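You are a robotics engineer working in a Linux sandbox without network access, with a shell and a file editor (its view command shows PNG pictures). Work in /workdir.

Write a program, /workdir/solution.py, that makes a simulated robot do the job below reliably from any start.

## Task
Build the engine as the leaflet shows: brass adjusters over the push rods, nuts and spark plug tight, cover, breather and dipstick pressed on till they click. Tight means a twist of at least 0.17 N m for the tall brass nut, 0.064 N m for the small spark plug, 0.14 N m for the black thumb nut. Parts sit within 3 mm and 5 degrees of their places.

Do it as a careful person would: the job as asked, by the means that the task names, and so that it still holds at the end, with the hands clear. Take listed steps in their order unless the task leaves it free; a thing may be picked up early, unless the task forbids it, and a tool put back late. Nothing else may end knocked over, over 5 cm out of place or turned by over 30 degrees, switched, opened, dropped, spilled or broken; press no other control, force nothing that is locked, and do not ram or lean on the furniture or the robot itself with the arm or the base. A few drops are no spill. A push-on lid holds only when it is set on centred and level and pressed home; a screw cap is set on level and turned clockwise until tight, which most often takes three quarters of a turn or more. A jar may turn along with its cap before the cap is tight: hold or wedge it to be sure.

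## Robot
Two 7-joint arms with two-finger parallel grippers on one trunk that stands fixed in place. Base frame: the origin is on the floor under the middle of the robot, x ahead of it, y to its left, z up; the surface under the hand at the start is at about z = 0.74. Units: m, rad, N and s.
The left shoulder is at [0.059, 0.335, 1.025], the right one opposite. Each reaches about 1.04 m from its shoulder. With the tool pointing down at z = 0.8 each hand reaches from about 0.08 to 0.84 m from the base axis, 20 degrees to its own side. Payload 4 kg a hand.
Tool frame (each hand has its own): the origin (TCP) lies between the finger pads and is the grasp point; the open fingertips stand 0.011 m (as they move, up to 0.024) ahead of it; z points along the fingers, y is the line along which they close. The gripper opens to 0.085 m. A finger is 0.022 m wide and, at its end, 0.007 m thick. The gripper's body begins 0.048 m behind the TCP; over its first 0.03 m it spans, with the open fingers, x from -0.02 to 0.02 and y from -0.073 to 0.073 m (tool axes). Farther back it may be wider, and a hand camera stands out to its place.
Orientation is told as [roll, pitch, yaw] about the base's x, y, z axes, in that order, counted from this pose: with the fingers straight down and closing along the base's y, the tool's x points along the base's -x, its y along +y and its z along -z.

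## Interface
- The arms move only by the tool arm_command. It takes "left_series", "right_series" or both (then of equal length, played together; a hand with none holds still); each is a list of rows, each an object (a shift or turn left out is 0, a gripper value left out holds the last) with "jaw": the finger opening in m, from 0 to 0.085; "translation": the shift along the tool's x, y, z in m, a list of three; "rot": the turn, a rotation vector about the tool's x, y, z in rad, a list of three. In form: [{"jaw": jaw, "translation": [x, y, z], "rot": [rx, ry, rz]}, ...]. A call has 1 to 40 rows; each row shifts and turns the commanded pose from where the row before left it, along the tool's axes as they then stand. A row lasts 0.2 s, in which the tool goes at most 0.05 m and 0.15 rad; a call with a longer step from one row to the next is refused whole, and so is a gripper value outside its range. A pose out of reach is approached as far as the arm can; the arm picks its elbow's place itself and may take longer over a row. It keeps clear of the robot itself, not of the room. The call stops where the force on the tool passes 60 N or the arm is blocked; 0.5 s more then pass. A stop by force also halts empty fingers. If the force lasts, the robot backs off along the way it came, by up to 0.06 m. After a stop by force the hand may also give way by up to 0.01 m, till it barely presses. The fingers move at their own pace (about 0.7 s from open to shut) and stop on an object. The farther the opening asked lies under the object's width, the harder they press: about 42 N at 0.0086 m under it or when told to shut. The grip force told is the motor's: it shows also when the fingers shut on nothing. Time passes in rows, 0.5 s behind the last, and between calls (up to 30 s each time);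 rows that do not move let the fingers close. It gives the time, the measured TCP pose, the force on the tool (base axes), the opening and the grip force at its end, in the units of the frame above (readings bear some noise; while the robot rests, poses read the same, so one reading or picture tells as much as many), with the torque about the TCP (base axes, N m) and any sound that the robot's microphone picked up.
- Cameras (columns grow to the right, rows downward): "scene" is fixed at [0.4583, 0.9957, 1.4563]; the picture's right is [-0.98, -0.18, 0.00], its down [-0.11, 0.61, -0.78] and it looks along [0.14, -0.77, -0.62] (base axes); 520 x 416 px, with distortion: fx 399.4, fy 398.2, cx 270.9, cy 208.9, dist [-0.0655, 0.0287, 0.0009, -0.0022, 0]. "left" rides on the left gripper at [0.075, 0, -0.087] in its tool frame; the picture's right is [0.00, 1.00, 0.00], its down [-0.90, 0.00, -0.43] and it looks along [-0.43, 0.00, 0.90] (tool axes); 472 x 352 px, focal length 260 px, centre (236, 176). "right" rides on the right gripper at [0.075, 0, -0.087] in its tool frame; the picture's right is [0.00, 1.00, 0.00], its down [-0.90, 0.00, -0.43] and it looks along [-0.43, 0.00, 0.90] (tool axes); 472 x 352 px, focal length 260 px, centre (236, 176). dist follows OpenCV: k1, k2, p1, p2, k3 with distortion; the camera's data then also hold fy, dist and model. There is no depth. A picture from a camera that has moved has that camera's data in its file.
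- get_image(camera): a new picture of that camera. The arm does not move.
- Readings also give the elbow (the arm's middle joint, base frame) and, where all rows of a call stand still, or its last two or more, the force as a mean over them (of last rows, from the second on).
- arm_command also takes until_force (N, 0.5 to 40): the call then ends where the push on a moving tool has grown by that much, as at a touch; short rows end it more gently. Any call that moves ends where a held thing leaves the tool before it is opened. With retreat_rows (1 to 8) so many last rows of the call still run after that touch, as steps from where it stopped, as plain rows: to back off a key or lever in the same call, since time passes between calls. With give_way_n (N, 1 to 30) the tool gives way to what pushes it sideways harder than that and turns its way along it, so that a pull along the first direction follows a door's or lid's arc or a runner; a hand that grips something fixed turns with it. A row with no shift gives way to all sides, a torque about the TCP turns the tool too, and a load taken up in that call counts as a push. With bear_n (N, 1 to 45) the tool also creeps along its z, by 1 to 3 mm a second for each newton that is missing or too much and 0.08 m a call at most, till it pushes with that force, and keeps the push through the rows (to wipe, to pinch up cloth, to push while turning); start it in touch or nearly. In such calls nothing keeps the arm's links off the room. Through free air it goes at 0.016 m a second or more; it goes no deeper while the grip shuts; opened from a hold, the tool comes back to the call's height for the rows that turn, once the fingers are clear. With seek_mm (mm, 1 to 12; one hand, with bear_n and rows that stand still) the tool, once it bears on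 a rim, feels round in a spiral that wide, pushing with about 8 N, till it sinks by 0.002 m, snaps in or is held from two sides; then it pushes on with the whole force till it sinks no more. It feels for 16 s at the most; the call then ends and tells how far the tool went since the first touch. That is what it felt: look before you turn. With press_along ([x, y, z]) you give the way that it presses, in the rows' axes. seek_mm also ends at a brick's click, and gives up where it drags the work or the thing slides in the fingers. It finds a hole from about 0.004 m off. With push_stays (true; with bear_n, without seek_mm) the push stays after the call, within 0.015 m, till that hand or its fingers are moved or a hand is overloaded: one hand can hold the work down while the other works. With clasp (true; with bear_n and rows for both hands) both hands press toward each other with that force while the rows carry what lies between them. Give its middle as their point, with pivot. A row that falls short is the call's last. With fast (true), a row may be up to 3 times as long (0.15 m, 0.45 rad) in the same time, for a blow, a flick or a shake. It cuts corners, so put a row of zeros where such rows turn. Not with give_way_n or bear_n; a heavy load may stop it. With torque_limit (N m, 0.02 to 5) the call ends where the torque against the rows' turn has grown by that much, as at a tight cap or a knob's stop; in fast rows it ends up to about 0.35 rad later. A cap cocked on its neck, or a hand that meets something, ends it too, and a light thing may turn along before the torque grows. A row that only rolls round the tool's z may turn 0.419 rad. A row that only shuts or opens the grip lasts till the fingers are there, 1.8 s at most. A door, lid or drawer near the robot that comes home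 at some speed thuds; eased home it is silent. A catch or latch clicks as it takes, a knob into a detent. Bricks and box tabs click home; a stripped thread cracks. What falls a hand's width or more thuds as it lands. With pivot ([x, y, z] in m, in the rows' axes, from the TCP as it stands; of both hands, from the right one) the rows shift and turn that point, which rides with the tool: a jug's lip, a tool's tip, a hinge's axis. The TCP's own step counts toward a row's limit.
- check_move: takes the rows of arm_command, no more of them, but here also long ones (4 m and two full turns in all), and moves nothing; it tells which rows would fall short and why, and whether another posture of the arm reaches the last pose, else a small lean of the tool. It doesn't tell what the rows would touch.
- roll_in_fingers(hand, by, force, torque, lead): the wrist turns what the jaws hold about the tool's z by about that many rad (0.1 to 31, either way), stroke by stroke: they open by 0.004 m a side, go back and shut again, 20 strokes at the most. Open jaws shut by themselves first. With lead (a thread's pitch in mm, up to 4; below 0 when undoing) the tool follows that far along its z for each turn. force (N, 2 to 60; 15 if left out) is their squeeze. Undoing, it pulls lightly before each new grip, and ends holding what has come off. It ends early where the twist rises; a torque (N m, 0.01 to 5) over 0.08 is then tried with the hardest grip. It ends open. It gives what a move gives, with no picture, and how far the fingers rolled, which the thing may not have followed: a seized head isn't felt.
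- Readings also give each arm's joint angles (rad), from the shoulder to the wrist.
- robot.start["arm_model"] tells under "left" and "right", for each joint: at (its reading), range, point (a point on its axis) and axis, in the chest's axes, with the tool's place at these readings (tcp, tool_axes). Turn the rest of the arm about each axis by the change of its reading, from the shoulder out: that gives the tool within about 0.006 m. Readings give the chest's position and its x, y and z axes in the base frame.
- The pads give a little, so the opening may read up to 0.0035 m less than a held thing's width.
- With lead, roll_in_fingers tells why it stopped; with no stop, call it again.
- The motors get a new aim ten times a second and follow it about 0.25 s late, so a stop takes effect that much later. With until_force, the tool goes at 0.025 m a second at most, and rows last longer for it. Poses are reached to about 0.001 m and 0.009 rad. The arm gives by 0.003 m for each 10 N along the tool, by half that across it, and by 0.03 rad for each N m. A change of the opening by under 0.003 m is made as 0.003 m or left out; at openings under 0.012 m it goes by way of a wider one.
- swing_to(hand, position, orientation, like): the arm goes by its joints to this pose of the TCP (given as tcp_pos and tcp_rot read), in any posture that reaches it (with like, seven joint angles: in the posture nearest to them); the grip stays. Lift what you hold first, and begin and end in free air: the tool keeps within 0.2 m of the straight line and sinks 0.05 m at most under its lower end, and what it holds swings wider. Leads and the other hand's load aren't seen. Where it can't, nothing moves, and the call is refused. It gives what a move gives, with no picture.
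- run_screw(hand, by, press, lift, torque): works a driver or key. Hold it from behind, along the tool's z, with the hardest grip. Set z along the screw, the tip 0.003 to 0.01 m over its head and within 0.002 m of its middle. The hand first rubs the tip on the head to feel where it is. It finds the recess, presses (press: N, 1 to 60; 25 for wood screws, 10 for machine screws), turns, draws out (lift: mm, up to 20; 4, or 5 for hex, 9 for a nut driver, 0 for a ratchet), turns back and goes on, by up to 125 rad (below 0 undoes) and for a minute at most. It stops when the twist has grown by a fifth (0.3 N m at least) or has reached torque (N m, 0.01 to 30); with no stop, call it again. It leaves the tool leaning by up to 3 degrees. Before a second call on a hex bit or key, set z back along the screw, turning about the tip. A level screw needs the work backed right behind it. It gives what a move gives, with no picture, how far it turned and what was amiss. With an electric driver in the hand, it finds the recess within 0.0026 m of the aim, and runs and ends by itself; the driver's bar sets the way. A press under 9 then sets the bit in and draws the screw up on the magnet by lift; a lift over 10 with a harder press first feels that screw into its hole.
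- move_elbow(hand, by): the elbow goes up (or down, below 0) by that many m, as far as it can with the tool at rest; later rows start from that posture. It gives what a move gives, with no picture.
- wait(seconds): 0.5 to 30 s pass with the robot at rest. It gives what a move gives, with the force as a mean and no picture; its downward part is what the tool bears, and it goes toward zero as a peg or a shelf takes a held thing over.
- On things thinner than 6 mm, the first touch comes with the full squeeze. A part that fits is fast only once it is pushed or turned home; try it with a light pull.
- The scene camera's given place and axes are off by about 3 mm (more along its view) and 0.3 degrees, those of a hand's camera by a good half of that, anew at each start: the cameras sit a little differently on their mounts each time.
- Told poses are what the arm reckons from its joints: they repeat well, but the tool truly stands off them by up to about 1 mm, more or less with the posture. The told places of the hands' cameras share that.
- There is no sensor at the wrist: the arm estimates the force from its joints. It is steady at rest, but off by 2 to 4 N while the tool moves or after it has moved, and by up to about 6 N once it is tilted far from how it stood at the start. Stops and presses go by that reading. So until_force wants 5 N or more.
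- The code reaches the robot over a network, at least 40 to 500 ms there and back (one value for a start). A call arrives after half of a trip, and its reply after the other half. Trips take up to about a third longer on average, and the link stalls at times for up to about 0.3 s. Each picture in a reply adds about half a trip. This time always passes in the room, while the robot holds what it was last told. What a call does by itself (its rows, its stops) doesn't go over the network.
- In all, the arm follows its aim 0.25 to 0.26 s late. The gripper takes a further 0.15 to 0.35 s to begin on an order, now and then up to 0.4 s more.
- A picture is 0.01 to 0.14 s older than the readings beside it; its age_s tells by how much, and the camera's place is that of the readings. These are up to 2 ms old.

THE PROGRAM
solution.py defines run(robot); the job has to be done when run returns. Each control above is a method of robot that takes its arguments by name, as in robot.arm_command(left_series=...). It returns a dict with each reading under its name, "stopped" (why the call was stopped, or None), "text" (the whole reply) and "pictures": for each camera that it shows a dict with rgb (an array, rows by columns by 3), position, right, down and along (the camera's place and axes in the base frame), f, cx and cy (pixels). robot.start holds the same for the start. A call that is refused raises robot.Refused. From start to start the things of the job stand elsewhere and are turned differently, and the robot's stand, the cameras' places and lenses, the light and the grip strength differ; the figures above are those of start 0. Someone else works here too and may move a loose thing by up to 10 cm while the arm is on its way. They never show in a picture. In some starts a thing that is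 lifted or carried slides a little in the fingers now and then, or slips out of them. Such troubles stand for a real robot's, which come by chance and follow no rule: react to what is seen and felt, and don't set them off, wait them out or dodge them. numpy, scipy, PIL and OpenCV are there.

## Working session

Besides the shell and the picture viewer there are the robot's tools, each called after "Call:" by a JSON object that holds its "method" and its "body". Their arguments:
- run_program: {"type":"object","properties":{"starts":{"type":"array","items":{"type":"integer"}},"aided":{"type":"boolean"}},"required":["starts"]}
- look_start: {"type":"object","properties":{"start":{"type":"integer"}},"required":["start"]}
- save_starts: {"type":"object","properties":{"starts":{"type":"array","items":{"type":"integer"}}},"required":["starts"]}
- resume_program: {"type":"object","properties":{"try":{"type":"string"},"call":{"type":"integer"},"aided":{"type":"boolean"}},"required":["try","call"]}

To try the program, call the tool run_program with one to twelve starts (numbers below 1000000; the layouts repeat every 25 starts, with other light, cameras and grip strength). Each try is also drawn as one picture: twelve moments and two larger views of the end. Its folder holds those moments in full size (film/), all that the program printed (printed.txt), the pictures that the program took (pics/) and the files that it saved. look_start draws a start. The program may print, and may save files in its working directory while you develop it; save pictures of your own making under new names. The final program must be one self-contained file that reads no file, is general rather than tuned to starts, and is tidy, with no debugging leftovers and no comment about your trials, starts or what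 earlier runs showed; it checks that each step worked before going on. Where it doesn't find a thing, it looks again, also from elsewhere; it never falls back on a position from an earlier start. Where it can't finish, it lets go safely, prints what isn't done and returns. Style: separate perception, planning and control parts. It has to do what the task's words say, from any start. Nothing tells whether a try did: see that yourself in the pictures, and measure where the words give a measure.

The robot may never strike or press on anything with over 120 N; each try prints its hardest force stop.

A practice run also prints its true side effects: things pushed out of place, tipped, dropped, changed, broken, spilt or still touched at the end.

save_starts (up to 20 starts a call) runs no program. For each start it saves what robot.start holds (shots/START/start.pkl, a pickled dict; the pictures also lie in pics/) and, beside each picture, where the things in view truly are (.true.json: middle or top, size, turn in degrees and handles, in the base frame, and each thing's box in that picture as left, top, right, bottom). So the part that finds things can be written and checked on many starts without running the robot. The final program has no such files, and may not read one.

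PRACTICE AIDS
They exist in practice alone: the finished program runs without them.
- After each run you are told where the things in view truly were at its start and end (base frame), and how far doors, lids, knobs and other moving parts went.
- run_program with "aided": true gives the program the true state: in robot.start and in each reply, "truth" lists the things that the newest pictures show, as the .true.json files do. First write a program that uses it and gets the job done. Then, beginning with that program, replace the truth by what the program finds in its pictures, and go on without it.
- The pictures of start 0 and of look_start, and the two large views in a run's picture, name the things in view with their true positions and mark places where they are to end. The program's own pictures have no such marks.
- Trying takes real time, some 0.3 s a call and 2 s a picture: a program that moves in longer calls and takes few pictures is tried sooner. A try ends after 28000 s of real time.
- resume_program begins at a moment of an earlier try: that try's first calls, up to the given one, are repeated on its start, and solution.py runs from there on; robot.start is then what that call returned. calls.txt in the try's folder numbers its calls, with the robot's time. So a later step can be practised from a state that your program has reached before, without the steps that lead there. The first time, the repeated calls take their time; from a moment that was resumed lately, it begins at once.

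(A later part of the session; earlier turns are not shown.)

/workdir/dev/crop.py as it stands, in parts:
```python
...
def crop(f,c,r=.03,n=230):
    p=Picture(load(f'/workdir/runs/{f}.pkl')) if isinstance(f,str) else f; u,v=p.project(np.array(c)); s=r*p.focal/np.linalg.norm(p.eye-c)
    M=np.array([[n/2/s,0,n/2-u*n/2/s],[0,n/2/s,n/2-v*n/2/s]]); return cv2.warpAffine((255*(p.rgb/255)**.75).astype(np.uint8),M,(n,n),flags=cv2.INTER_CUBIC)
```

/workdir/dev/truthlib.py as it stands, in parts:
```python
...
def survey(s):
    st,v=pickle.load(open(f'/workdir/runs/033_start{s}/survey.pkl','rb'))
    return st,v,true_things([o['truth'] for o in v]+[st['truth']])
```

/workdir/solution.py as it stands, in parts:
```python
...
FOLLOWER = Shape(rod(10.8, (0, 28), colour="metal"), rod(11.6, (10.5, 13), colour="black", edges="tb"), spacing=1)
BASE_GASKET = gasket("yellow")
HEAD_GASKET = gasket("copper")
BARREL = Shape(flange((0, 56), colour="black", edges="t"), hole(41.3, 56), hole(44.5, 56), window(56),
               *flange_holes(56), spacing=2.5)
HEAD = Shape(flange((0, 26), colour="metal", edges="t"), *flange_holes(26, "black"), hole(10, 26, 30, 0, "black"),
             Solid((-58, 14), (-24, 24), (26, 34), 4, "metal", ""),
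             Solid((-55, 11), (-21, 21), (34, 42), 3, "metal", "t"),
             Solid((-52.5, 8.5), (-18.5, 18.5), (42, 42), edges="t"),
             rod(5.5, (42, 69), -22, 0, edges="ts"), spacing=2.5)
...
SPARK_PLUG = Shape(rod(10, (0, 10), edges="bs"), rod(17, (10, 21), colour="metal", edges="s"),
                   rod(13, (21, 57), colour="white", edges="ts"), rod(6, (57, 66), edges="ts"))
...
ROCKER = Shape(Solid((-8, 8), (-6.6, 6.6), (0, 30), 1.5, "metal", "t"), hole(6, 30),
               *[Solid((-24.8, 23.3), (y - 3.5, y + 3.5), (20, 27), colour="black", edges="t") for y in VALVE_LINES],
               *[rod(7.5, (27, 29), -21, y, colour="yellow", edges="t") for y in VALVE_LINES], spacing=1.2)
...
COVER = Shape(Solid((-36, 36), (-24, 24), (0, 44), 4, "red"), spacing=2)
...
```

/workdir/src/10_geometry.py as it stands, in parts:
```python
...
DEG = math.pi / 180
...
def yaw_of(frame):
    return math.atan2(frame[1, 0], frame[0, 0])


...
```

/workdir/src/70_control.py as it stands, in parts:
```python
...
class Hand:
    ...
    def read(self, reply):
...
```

```bash
cd /workdir; cat dev/util.py; cat dev/tools.py dev/vis.py dev/crop.py dev/truthlib.py dev/ex17.py; cat dev/ex15.py dev/ex14.py
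```

```text
import pickle
CAM={'left':np.array([.0739,.0002,-.0884]),'right':np.array([.0754,.0013,-.087])}
CAMA=np.array([-.4303,0,.9027])
def lookpose(h,t,d,yaw,pitch):
    T=tool_pose((0,0,0),yaw*DEG,pitch*DEG)
    return shift(*(np.array(t)-T[:3,:3]@(CAMA*d+CAM[h.side])))@T
def snap(h,name,side=None):
    o=h.robot.get_image(camera=side or h.side); p=o['pictures'][side or h.side]
    pickle.dump({'pic':p,'T':h.pose,'w':h.opening,'truth':o.get('truth'),'o':{k:v for k,v in o.items() if k not in('pictures','arm_model')}},open(name+'.pkl','wb')); return p
def st(h,tag=''):
    o=h.reply
    extra=[l for l in o['text'].split('\n') if not l.startswith(('left_','right_','chest','t:'))]
    print(tag,h.side[0],(h.pose[:3,3]*1e3).round(1),'F',h.force,'w %.1f'%(h.opening*1e3),'g',o[h.side+'_grasp_force'],'t',o['t'],'|',[e[:260] for e in extra if 'joints allow' not in e])
def hop(h,T,z=.97,**k):
    h.move(at_height(h.aim,max(z,h.aim[2,3])),at_height(T,max(z,T[2,3])),T,**k)

CORR={'left':shift(.66e-3,-3.25e-3,.35e-3)@turn(.5e-3,-1.5e-3,-1e-3),'right':shift(-2.56e-3,-1.47e-3,-1.82e-3)@turn(-1.83e-3,1.8e-3,.7e-3)}
E0=shift(.57,.1,.74)
def fingers_screen(h):
    w=h.opening*500; t=fingertip(h.opening)*1e3
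    return Thing(Shape(*[s for fr in BOTH_FINGERS for s in (Solid((-11.5,11.5),(t-38,t+.5),(w-.3,w+7.5),frame=fr),Solid((-8,8),(t-40,t-6),(w+6,w+14),frame=fr),Solid((-19,19),(-80,t-37),(w,w+30),frame=fr))],spacing=50),h.pose)
def pic(h,name):
    d=snap(h,name); return Picture(d,CORR[h.side],[fingers_screen(h)])
def ps(T): return '%s rot %s'%((T[:3,3]*1e3).round(1),(rotation_vector(T)/DEG).round(1))
def locate(h,shape,T,name,yaw,pitch=10,d=.19,free=(3e-3,3e-3,0,0,0,.05),z=.97):
    hop(h,lookpose(h,apply(T,shape.middle),d,yaw,pitch),z=z,jaw=.085); p=pic(h,name)
    sh=grid([.004,.004],.0007); T=shift(*sh[np.argmax(p.edge_scores(shape,T,sh))])@T
    f=fit(shape,T,[p],free,reaches=(3,2,1.5,1.5)); print(name,ps(f.pose),round(f.support,2)); return f.pose
def inhand(h,shape,G,name):
    p=pic(h,name); T=h.pose@inverse(G)
    f=fit(shape,T,[p],(2e-3,.5e-3,2e-3,.02,.03,.01),about=h.pose@shift(z=.015),reaches=(3,2,1.5,1.5)); print(name,'moved in hand',ps(inverse(h.pose)@f.pose@G),round(f.support,2),f.points); return inverse(f.pose)@h.pose
def touch(h,depth,force=6,step=.001,**k):
    n=int(min(40,math.ceil(depth/step))); a=h.aim
    return h.send([shift(z=-depth*(i+1)/n)@a for i in range(n)],until_force=force,**k)
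def grasp(x,y,tipz,yaw,w,pitch=0):
    """tool pose in the part frame: fingertips at tipz (mm) when closed on width w"""
    return tool_pose((x*MM,y*MM,tipz*MM),yaw*DEG,pitch*DEG)@shift(z=-fingertip(w*MM))
def pick(h,T,w,pre=14,squeeze=10,z=.97):
    hop(h,shift(z=.035)@T,z=z,jaw=(w+pre)*MM); h.move(T,step=.015); h.trim(T); h.grip(max(0,w-squeeze)*MM); st(h,'grip')
    got=h.pose.copy(); h.move(shift(z=.03)@T,step=.01); return got
def truth(h,name):
    for c in (h.side,'scene'):
        o=h.robot.get_image(camera=c)
        t=[(t['centre'],t['yaw'],t['tilt']) for t in o.get('truth',[]) if name in t['name']]
        if t: print('TRUTH',name,t); return
def hands(robot):
    if 'arm_model' not in robot.start or 'chest position' not in robot.start or 'left_tcp_pos' not in robot.start:
        o=robot.wait(seconds=.5); s=pickle.load(open('/workdir/shots/0/start.pkl','rb'))
        robot.start={**s,**o,'arm_model':s['arm_model']}
    return Hand(robot,'left'),Hand(robot,'right')
def peck(h,mouth,probe=.004,clear=.6,spread=.8,tries=25,force=5):
    ax=np.arange(-30,31)*.1; X,Y=np.meshgrid(ax,ax,indexing='ij'); belief=np.exp(-(X**2+Y**2)/2/spread**2)
    for k in range(tries):
        i=np.unravel_index(np.argmax(ndimage.gaussian_filter(belief,5)),X.shape)
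        T=shift(X[i]*MM,Y[i]*MM,.002)@mouth
        h.send(glide(h.aim,at_height(h.aim,max(T[2,3],h.aim[2,3])),.004)+[T,T]) if k else h.move(T,step=.008)
        touch(h,.002+probe,force,.001); e=(h.pose[:3,3]-mouth[:3,3])*1e3
        print(' peck',k,e.round(1),end='')
        if e[2]<-probe*650: print(); return h.aim
        belief*=1-.85*np.exp(-(np.hypot(X-e[0],Y-e[1])/clear)**4)
    raise Trouble('no way in')
def place(h,shape,G,seat,name,above,force=6,z=.99,extra=.004,look=True,step=.002,probe=.004):
    """above: height of the part over its seat at which the way in begins"""
    hop(h,shift(z=above+.012)@seat@G,z=z)
    if look: G=inhand(h,shape,G,name+'h')
    peck(h,shift(z=above)@seat@G,probe)
    left=(h.aim@inverse(G))[2,3]-seat[2,3]+extra
    while left>1e-4:
        d=min(left,40*step); left-=d
        if not touch(h,d,force,step): break
    print(name,'at',ps(inverse(seat)@h.pose@inverse(G)),h.force)
    return G
def cal(robot,start=25):
    s=pickle.load(open(f'/workdir/shots/{start}/start.pkl','rb'))
    for side in ('left','right'): CORR[side],_=calibrate(side,[s['pictures'][side]])
def weigh(h):
    h.read(h.robot.wait(seconds=1)); print('weight',h.force,h.reply[h.side+'_wrist_torque'])
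def tposes(robot,name,dx=0,cams=('scene',)):
    out=[]
    for c in cams:
        for t in robot.get_image(camera=c).get('truth',[]):
            if name in t['name']: out.append(shift(t['centre'][0],t['centre'][1],t['foot_top_z'][0])@turn(z=(t['yaw']+90)*DEG)@shift(x=dx*MM))
    return out
def relocate(h,shape,name,dx,gy,**k):
    for _ in range(3):
        P=tposes(h.robot,name,dx)[0]; Q=locate(h,shape,P,name,gy+yaw_of(P)/DEG,**k)
        if gap(P,tposes(h.robot,name,dx)[0])[0]<.002: return Q
def lying(h,shape,x,y,r,mid,name,yaw=0):
    hop(h,lookpose(h,(x,y,.74+r),.17,yaw*1.,15),jaw=.085); p=pic(h,name); sh=grid([.005,.005],.001); c=[]
    for a in range(0,360,10):
        T=shift(x,y,.74+r)@turn(z=a*DEG)@turn(y=-90*DEG)@shift(z=-mid); s=p.edge_scores(shape,T,sh); c.append((s.max(),shift(*sh[s.argmax()])@T))
    f=max((fit(shape,T,[p],(2e-3,2e-3,0,0,0,.2)) for _,T in sorted(c,key=lambda c:-c[0])[:4]),key=lambda f:f.support)
    print(name,(apply(f.pose,shape.middle)*1e3).round(1),'axis',f.pose[:3,2].round(2),round(f.support,2)); return f.pose
def standup(h,P,spot,yaw,pitch=55):
    G=tool_pose((0,0,.0235),0,pitch*DEG)@shift(z=.004-fingertip(.022)); T=P@G
    print('ease',h.kinematics.ease([T]))
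    hop(h,T@shift(z=-.04),jaw=.034,z=.9); h.move(T,step=.012); h.grip(.01); st(h,'grip'); G=inverse(P)@h.pose
    h.move(shift(z=.08)@T,step=.02)
    Q=shift(*spot,.74)@turn(z=yaw*DEG); print('ease',h.kinematics.ease([Q@G]))
    h.move(shift(z=.08)@Q@G); G=inhand(h,NUT,G,'nuth'); h.move(shift(z=.003)@Q@G,step=.015); touch(h,.006,5); print('down',ps(h.pose@inverse(G)))
    h.grip(.034); h.move(h.aim@shift(z=-.04),step=.012); h.move(at_height(h.aim,.9)); return Q
def zof(h,name):
    for c in (h.side,'scene'):
        t=[(t['centre'],t['foot_top_z'],t['yaw'],t['tilt']) for t in h.robot.get_image(camera=c).get('truth',[]) if name in t['name'] and abs(t['centre'][0]-.56)<.07 and abs(t["centre"][1]-.06)<.1]
        if t: print('TRUTH',name,t); return
def views(h,name,c,d=.15,z=.9,vs=((-60,20),(-150,10),(-240,0),(-10,-20),(-100,-25))):
    for k,(yaw,pitch) in enumerate(vs):
        T=lookpose(h,c,d,yaw,pitch)
        if h.kinematics.ease([T,at_height(T,max(z,T[2,3]))]).min()>0: hop(h,T,z=z,jaw=.085); snap(h,f'{name}_{k}')
def press(h,x,y,top,yaw,name,force=30):
    T=tool_pose((x,y,top),yaw*DEG)@shift(z=-fingertip(0)); hop(h,shift(z=.006)@T,z=top+.05,jaw=0)
    touch(h,.012,5); st(h,'touch %.1f'%((h.pose[2,3]-T[2,3])*1e3))
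    for f in (10,20,30,40):
        h.send([h.aim]*5,bear_n=f); st(h,'bear %d %.1f'%(f,(h.pose[2,3]-T[2,3])*1e3)); zof(h,name)
        if 'heard' in h.reply['text']: print([k for k in h.reply if not k.startswith(('left','right','chest'))]); break
    a=h.aim; h.send([shift(z=.02*k)@a for k in (1,2,3,3)]); st(h,'off'); zof(h,name)
import sys,glob,pickle; sys.path.insert(0,'/workdir/dev')
from vis import sheet, load, loadpng, plane
def loadsrc(g,upto='99'):
    exec(compile(''.join(open(f).read() for f in sorted(glob.glob('/workdir/src/*.py')) if f.split('/')[-1][:2]<=upto),'src','exec'),g)
import numpy as np,cv2
def overlay(pic,items,scale=3,pad=12,box=None,gamma=1.):
    pts=[pic.outline(s,T)[1] for s,T in items]
    a=np.vstack(pts)
    if box is None:
        if len(a)==0: a=np.array([[0,0],pic.size])
        x0,y0=np.maximum(a.min(0)-pad,0).astype(int); x1,y1=np.minimum(a.max(0)+pad,pic.size).astype(int)
    else: x0,y0,x1,y1=box
    im=(255*(pic.rgb[y0:y1,x0:x1]/255)**(1/gamma)).astype(np.uint8)
    if scale>50: scale=scale/max(im.shape[:2])
    im=cv2.resize(im,None,fx=scale,fy=scale,interpolation=cv2.INTER_CUBIC)
    for k,p in enumerate(pts):
        for u,v in p: cv2.circle(im,(int(((u-x0+.5)*scale-.5)*16),int(((v-y0+.5)*scale-.5)*16)),16,[(255,0,255),(0,255,255),(255,255,0)][k%3],-1,cv2.LINE_AA,4)
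    return im
import pickle,numpy as np,cv2,json,glob,os
from PIL import Image
def load(f):
    d=pickle.load(open(f,'rb')); return d['pic'] if 'pic' in d else d
def loadpng(f):
    p={k:(np.array(v) if isinstance(v,list) else v) for k,v in json.load(open(f[:-4]+'.json')).items()}
    p['rgb']=np.array(Image.open(f).convert('RGB')); return p
def proj(p,P):
    d=np.asarray(P,float)-p['position']; z=d@p['along']
    return np.stack([p['cx']+p['f']*(d@p['right'])/z,p['cy']+p['f']*(d@p['down'])/z],-1)
def ray(p,u,v):
    return p['right']*(u-p['cx'])/p['f']+p['down']*(v-p['cy'])/p['f']+p['along']
def onz(p,u,v,z):
    d=ray(p,u,v); return p['position']+d*(z-p['position'][2])/d[2]
def sheet(ims,cols,scale=1,out='/tmp/s.png',interp=cv2.INTER_CUBIC,labels=None):
    ims=[cv2.resize(i,None,fx=scale,fy=scale,interpolation=interp) if scale!=1 else i.copy() for i in ims]
    h=max(i.shape[0] for i in ims); w=max(i.shape[1] for i in ims); rows=(len(ims)+cols-1)//cols
    W=np.zeros((h*rows,w*cols,3),np.uint8)
    for k,i in enumerate(ims):
        if i.ndim==2: i=np.dstack([i]*3)
        i=np.ascontiguousarray(i)
        if labels: cv2.putText(i,str(labels[k]),(3,14),0,.45,(255,255,0),1,cv2.LINE_AA)
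        W[k//cols*h:k//cols*h+i.shape[0],k%cols*w:k%cols*w+i.shape[1]]=i
    Image.fromarray(W).save(out)
def tri(obs):
    A=np.zeros((3,3));b=np.zeros(3)
    for p,(u,v) in obs:
        d=ray(p,u,v); d=d/np.linalg.norm(d); M=np.eye(3)-np.outer(d,d); A+=M; b+=M@p['position']
    P=np.linalg.solve(A,b)
    return P,[np.round(proj(p,P)-uv,1) for p,uv in obs]
def ortho(p,c,z,half,res=.0005,grid=None):
    n=int(round(2*half/res)); a=(np.arange(n)+.5)*res-half
    X,Y=np.meshgrid(c[0]-a,c[1]-a,indexing='ij')
    uv=proj(p,np.stack([X,Y,np.full_like(X,z)],-1)).astype(np.float32)
    im=cv2.remap(p['rgb'],uv[...,0],uv[...,1],cv2.INTER_CUBIC)
    if grid:
        for k in np.arange(-np.floor(half/grid),np.floor(half/grid)+1):
            i=int(round((half+k*grid)/res-.5))
            if 0<=i<n:
                im[i,::3]=(0,255,255) if k else (255,0,255); im[::3,i]=(0,255,255) if k else (255,0,255)
    return im
def plane(p,o,ex,ey,xr,yr,res=.00025,grid=.01,gain=1.):
    """view of plane o+x*ex+y*ey; x to the right, y up; grid labels in mm"""
    xs=np.arange(xr[0],xr[1],res); ys=np.arange(yr[1],yr[0],-res)
    X,Y=np.meshgrid(xs,ys)
    uv=proj(p,np.array(o)+X[...,None]*np.array(ex)+Y[...,None]*np.array(ey)).astype(np.float32)
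    im=cv2.remap(p['rgb'],uv[...,0],uv[...,1],cv2.INTER_CUBIC)
    if gain!=1: im=(255*(im/255.)**(1/gain)).astype(np.uint8)
    if grid:
        for k in np.arange(np.ceil(xr[0]/grid),xr[1]/grid):
            i=int(round((k*grid-xr[0])/res))
            if i<im.shape[1]:
                im[::4,i]=(0,255,255) if k else (255,0,255); cv2.putText(im,'%d'%round(k*grid*1e3),(i+1,im.shape[0]-3),0,.33,(255,255,0),1,cv2.LINE_AA)
        for k in np.arange(np.ceil(yr[0]/grid),yr[1]/grid):
            i=int(round((yr[1]-k*grid)/res))
            if i<im.shape[0]:
                im[i,::4]=(0,255,255) if k else (255,0,255); cv2.putText(im,'%d'%round(k*grid*1e3),(1,i-1),0,.33,(255,255,0),1,cv2.LINE_AA)
    return im
import sys; sys.path.insert(0,'/workdir/dev')
from tools import *
loadsrc(globals())
def crop(f,c,r=.03,n=230):
    p=Picture(load(f'/workdir/runs/{f}.pkl')) if isinstance(f,str) else f; u,v=p.project(np.array(c)); s=r*p.focal/np.linalg.norm(p.eye-c)
    M=np.array([[n/2/s,0,n/2-u*n/2/s],[0,n/2/s,n/2-v*n/2/s]]); return cv2.warpAffine((255*(p.rgb/255)**.75).astype(np.uint8),M,(n,n),flags=cv2.INTER_CUBIC)
SH={'follower':(FOLLOWER,0),'base gasket':(BASE_GASKET,7),'head gasket':(HEAD_GASKET,7),'barrel':(BARREL,7),'cylinder head':(HEAD,7),'brass nut':(NUT,0),'plug':(SPARK_PLUG,0),'push rod':(PUSH_ROD,0),'rocker assembly':(ROCKER,.5),'thumb':(THUMB_NUT,0),'cover':(COVER,0),'dipstick':(DIPSTICK,0),'breather':(BREATHER,0)}
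def true_things(lists):
    T={}
    for l in lists:
        for t in l or []:
            if not any(k[0]==t['name'] and np.linalg.norm(np.subtract(k[1],t['centre']))<.004 for k in T): T[(t['name'],tuple(t['centre']))]=t
    out=[]
    for t in T.values():
        k=[k for k in SH if k in t['name']]
        if not k: continue
        s,dx=SH[k[0]]
        if t['tilt']>45: P=shift(*t['centre'])@turn(z=t['yaw']*DEG)@turn(y=-90*DEG)@shift(*-s.middle)
        else: P=shift(*t['centre'][:2],t['foot_top_z'][0])@turn(z=(t['yaw']+90)*DEG)@shift(x=dx*MM)
        out.append((k[0],s,P))
    return out
def survey(s):
    st,v=pickle.load(open(f'/workdir/runs/033_start{s}/survey.pkl','rb'))
    return st,v,true_things([o['truth'] for o in v]+[st['truth']])
def viewpoint(side,target,distance,yaw,pitch):
    facing=tool_pose((0,0,0),yaw,pitch)
    return shift(*(np.array(target)-apply(facing@CAMERA_MOUNT[side],[0,0,distance])))@facing
def run(robot):
    L,R=hands(robot); out=[]
    park={'left':tool_pose((.28,.6,1.1),150*DEG),'right':tool_pose((.28,-.6,1.1),-150*DEG)}
    L.move(park['left']); st(L,'park')
    for h,pts in ((R,[(.44,-.4),(.72,-.4),(.72,-.15),(.44,-.15)]),(L,[(.44,.5),(.70,.5),(.72,.3),(.72,.08),(.44,.08),(.44,.3)])):
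        for x,y in pts:
            h.move(viewpoint(h.side,(x,y,.74),.40,np.pi,25*DEG)); o=robot.get_image(camera=h.side)
            out.append(dict(side=h.side,pic=o['pictures'][h.side],T=h.pose,w=h.opening,truth=o.get('truth'),elbow=h.elbow,joints=h.joints)); st(h)
        h.move(park[h.side]); st(h,'park')
    pickle.dump((robot.start,out),open('survey.pkl','wb'))
def run(robot):
    L,R=hands(robot); cal(robot)
    H=E0@shift(-.0006,0,0)
    st(R); R.send([R.aim]*3); st(R,'still'); a=R.aim; R.send([shift(z=.02)@a]*2); st(R,'up 20'); R.move(at_height(R.aim,.92))
    R.move(tool_pose((.55,-.12,.92),-200*DEG))
    views(R,'dip',(.562,-.1,.75),z=.93,vs=((-200,10),(-270,-10),(-240,-25),(-320,0)))
    R.move(at_height(R.aim,.95),tool_pose([.4,-.35,1.05],-90*DEG))
    P=shift(.836,-.054,.74)@turn(z=150*DEG)
    G=grasp(0,0,31,0,48,35); T=P@G; print(L.kinematics.ease([T]))
    L.move(tool_pose((.6,.15,1.08),150*DEG,35*DEG),at_height(shift(-.03,.02)@T,1.0),T@shift(z=-.05),jaw=.064); 
    p=pic(L,'cover0'); f=fit(COVER,P,[p],(3e-3,3e-3,0,0,0,.05)); print(ps(f.pose),f.support); P=f.pose; T=P@G
    L.move(T,step=.015); L.grip(.038); st(L,'grip'); G=inverse(P)@L.pose; L.move(shift(z=.03)@T,at_height(shift(-.04,.02)@T,1.03))
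    seat=H@shift(-.022,0,.173)@turn(z=180*DEG); L.move(shift(z=.06)@seat@G); G=inhand(L,COVER,G,'coverh')
    L.move(shift(z=.015)@seat@G,step=.008); touch(L,.02,5); st(L); print(ps(inverse(seat)@L.pose@inverse(G)))
def views(h,name,c,d=.15,z=.9,vs=((-60,20),(-150,10),(-240,0),(-10,-20),(-100,-25))):
    for k,(yaw,pitch) in enumerate(vs):
        T=lookpose(h,c,d,yaw,pitch)
        if h.kinematics.ease([T,at_height(T,max(z,T[2,3]))]).min()>0: hop(h,T,z=z,jaw=.085); snap(h,f'{name}_{k}')
def run(robot):
    L,R=hands(robot); cal(robot)
    H=E0@shift(-.0006,0,0)
    P=shift(.7145,.0018,.74)
    G=grasp(0,0,5,-150,21,20); T=P@G; R.move(shift(z=.04)@T,jaw=.033); R.move(T,step=.015); R.grip(.01); st(R,'grip'); G=inverse(P)@R.pose; R.move(shift(z=.1)@T)
    R.move(tool_pose((.65,-.05,.99),-150*DEG,20*DEG))
    seat=H@shift(-.022,0,.195); hop(R,shift(z=.025)@seat@G,z=1.0); G=inhand(R,THUMB_NUT,G,'thumbh')
    peck(R,shift(z=.013)@seat@G,.003); touch(R,.012,5); print(ps(inverse(seat)@R.pose@inverse(G)))
    R.grip(.03); zof(R,'thumb'); z=(R.pose@inverse(G))[2,3]; R.move(shift(z=.03)@R.aim); T=at_height(seat,z)@grasp(0,0,3,-180,21); R.move(shift(z=.03)@T); R.move(T,step=.01)
    for k in range(6):
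        o=R.call('roll_in_fingers',by=15,lead=1.0,torque=.25); st(R,'roll'); zof(R,'thumb')
        if 'stopped' in o['text']: break
    for tq in (.25,.35,.5):
        o=R.call('roll_in_fingers',by=2,lead=1.0,torque=tq); st(R,'roll %g'%tq); zof(R,'thumb')
    R.move(at_height(R.aim,1.01)); R.move(tool_pose((.5,-.15,1.0),-90*DEG))
```

View /workdir/start0/pics/000_scene.png

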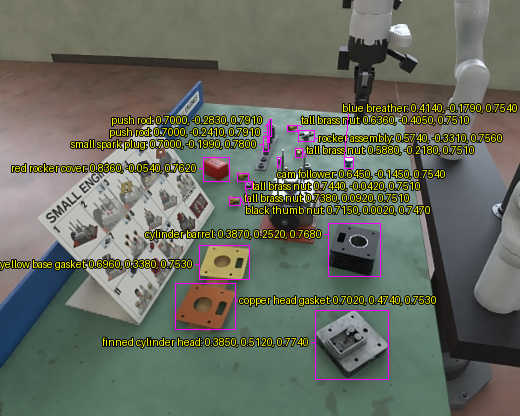

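```bash
cd /workdir && df -h . | tail -1; ls runs/033_start100 runs/022_start25; grep -h "roll" runs/022_start25/printed.txt | head -8 | cut -c1-420; grep -h "roll" runs/028_start25/printed.txt | head -5 | cut -c1-420; tail -5 runs/022_start25/calls.txt | cut -c1-300
cat > /tmp/l.py <<'E'
exec(open('/workdir/dev/crop.py').read()); exec(open('/workdir/dev/truthlib.py').read())
import collections
for s in range(100,112):
    st,v,truth=survey(s)
    print(s,' '.join('%s(%d,%d,%d,%d)'%(n.split()[0][:4] if n!='head gasket' else 'hgas',*(P[:3,3]*1e3-[0,0,740]).round(),yaw_of(P)/DEG) for n,sh,P in truth if sh in(FOLLOWER,BASE_GASKET,HEAD_GASKET,BARREL,HEAD,SPARK_PLUG,COVER,ROCKER)))
print([t for t in v[0]['truth']][:2])
E
python3 /tmp/l.py
```

```text
/dev/vda        252G  1.9G   80G   3% /
runs/022_start25:
calls.txt
film
film.png
pics
plug.pkl
printed.txt
solution.py

runs/033_start100:
calls.txt
film
film.png
pics
printed.txt
solution.py
survey.pkl
roll 0.25 r [538.7  60.1 947.8] F [ 0.9 -1.8  0.7] w 34.3 g 0.1 t 508.3 | ['fingers rolled: 0.035', 'strokes: 2', 'stopped: the twist at the wrist rose to the torque asked for']
roll 0.3 r [538.8  60.2 947.9] F [ 0.7 -0.2 -0.7] w 34.3 g 0.1 t 520.0 | ['fingers rolled: 0.017', 'strokes: 2', 'stopped: the twist at the wrist rose to the torque asked for']
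roll 0.4 r [538.4  60.5 947.8] F [ 2.  -1.5 -0.1] w 34.3 g 0.2 t 532.4 | ['fingers rolled: 0.017', 'strokes: 2', 'stopped: the twist at the wrist rose to the torque asked for']
roll 0.5 r [539.   61.3 947.4] F [-0.1  0.4 -0.8] w 34.7 g 0.1 t 551.9 | ['fingers rolled: 3.002', 'strokes: 3']
roll 0.65 r [539.7  60.3 946.6] F [ 1.  -0.2  0. ] w 34.0 g 0.1 t 573.4 | ['fingers rolled: 3.002', 'strokes: 2']
roll 0.8 r [539.4  59.4 947. ] F [0.4 0.1 0.6] w 34.7 g 0.0 t 598.0 | ['fingers rolled: 3.002', 'strokes: 3']
roll r [546.5  99.6 968.8] F [ 0.7 -0.8 -0.9] w 32.3 g 0.1 t 1253.4 | ['fingers rolled: 14.835', 'strokes: 6']
roll r [546.9 100.  966.1] F [1.3 0.7 0.4] w 32.3 g 0.1 t 1324.6 | ['fingers rolled: 14.992', 'strokes: 6']
roll r [546.8  99.7 965.6] F [ 0.1  1.1 -0.4] w 32.3 g 0.2 t 1375.7 | ['fingers rolled: 7.924', 'strokes: 5', 'stopped: the twist at the wrist rose to the torque asked for']
roll 0.25 r [546.8  99.8 965.5] F [ 1.7  0.7 -0.8] w 32.3 g 0.1 t 1387.8 | ['fingers rolled: 0.035', 'strokes: 2', 'stopped: the twist at the wrist rose to the torque asked for']
roll 0.35 r [546.8  99.8 965.6] F [ 0.9  0.8 -1.1] w 32.3 g 0.0 t 1399.3 | ['fingers rolled: 0.035', 'strokes: 2', 'stopped: the twist at the wrist rose to the torque asked for']
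200 618.3 s arm_command
201 619.3 s arm_command
202 620.7 s arm_command
203 622.4 s arm_command
204 629.7 s arm_command
100 foll(645,-145,0,98) base(703,338,12,3) barr(380,253,0,171) hgas(709,474,12,-4) cyli(380,508,0,-137) rock(574,-331,0,36) plug(700,-199,7,0) cove(836,-54,0,150) foll(632,-7,6,47)
101 foll(648,-217,0,99) foll(740,196,0,-12) base(707,332,12,2) barr(493,357,0,-31) hgas(711,472,12,-1) cyli(467,534,0,-44) rock(483,-374,0,28) plug(700,-199,7,0) cove(814,-315,0,-51)
102 foll(511,-269,0,-161) foll(803,-62,0,-76) base(757,282,12,2) barr(542,309,0,178) hgas(757,418,12,-3) cyli(565,471,0,-8) rock(551,-158,0,-140) plug(750,-249,7,0) cove(902,-370,0,71)
103 foll(696,21,0,-38) foll(583,-114,0,180) base(707,332,12,2) barr(505,315,0,-11) hgas(707,468,12,-3) cyli(435,516,0,-147) rock(372,-94,0,60) plug(700,-199,7,0) cove(735,-435,0,-160)
104 foll(657,-52,0,-52) foll(485,-22,0,0) base(757,382,12,2) barr(602,347,0,-63) hgas(762,525,12,-3) cyli(606,544,0,-33) rock(579,-128,0,-51) plug(750,-149,7,0) cove(514,-215,0,-74)
105 foll(774,-200,0,170) foll(488,-228,0,70) base(707,282,12,2) barr(546,308,0,-179) hgas(707,419,12,-9) cyli(532,471,0,-127) rock(730,-57,0,77) plug(700,-249,7,0) cove(576,-222,0,-14)
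106 foll(322,-261,0,125) foll(616,-84,6,-162) base(704,279,12,0) barr(355,161,0,-45) hgas(707,418,12,-3) cyli(404,497,0,-54) rock(526,-250,0,-6) plug(700,-249,7,0) cove(375,-116,0,135)
107 foll(804,-272,0,152) foll(523,-248,0,7) base(707,332,12,2) barr(525,342,0,-144) hgas(705,471,12,-5) cyli(344,378,0,-114) rock(471,-18,0,155) plug(700,-199,7,0) cove(539,-362,0,-96)
108 foll(731,77,0,140) foll(624,-215,0,-157) base(707,332,12,2) barr(558,348,0,14) hgas(701,469,12,-2) cyli(359,404,0,39) rock(612,-172,0,-3) plug(700,-199,7,0) cove(508,-223,0,-171)
109 foll(534,-295,0,-120) foll(735,132,0,-171) base(702,334,12,1) barr(482,337,0,-174) hgas(701,461,12,-3) cyli(460,470,0,-102) rock(533,-411,0,17) plug(700,-199,7,0) cove(647,-460,0,71)
110 foll(478,-109,0,-132) foll(688,16,0,-131) base(707,382,12,2) barr(458,418,0,151) hgas(707,518,12,-3) cyli(544,577,0,-82) rock(779,-241,0,95) plug(700,-149,7,0) cove(556,-338,0,-40)
111 foll(751,214,0,-9) foll(511,-174,0,168) base(707,432,12,2) barr(379,368,0,-152) hgas(707,568,12,-3) cyli(477,611,0,153) rock(606,-31,0,-174) plug(700,-99,7,0) cove(880,-69,0,51)
[{'name': 'cam follower', 'centre': [0.751, 0.214, 0.754], 'size': [0.012, 0.012, 0.028], 'yaw': -99.0, 'tilt': 0, 'foot_top_z': [0.74, 0.768]}, {'name': 'push rod', 'centre': [0.7, -0.141, 0.791], 'size': [0.006, 0.006, 0.092], 'yaw': -90.0, 'tilt': 0, 'foot_top_z': [0.745, 0.837]}]
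```

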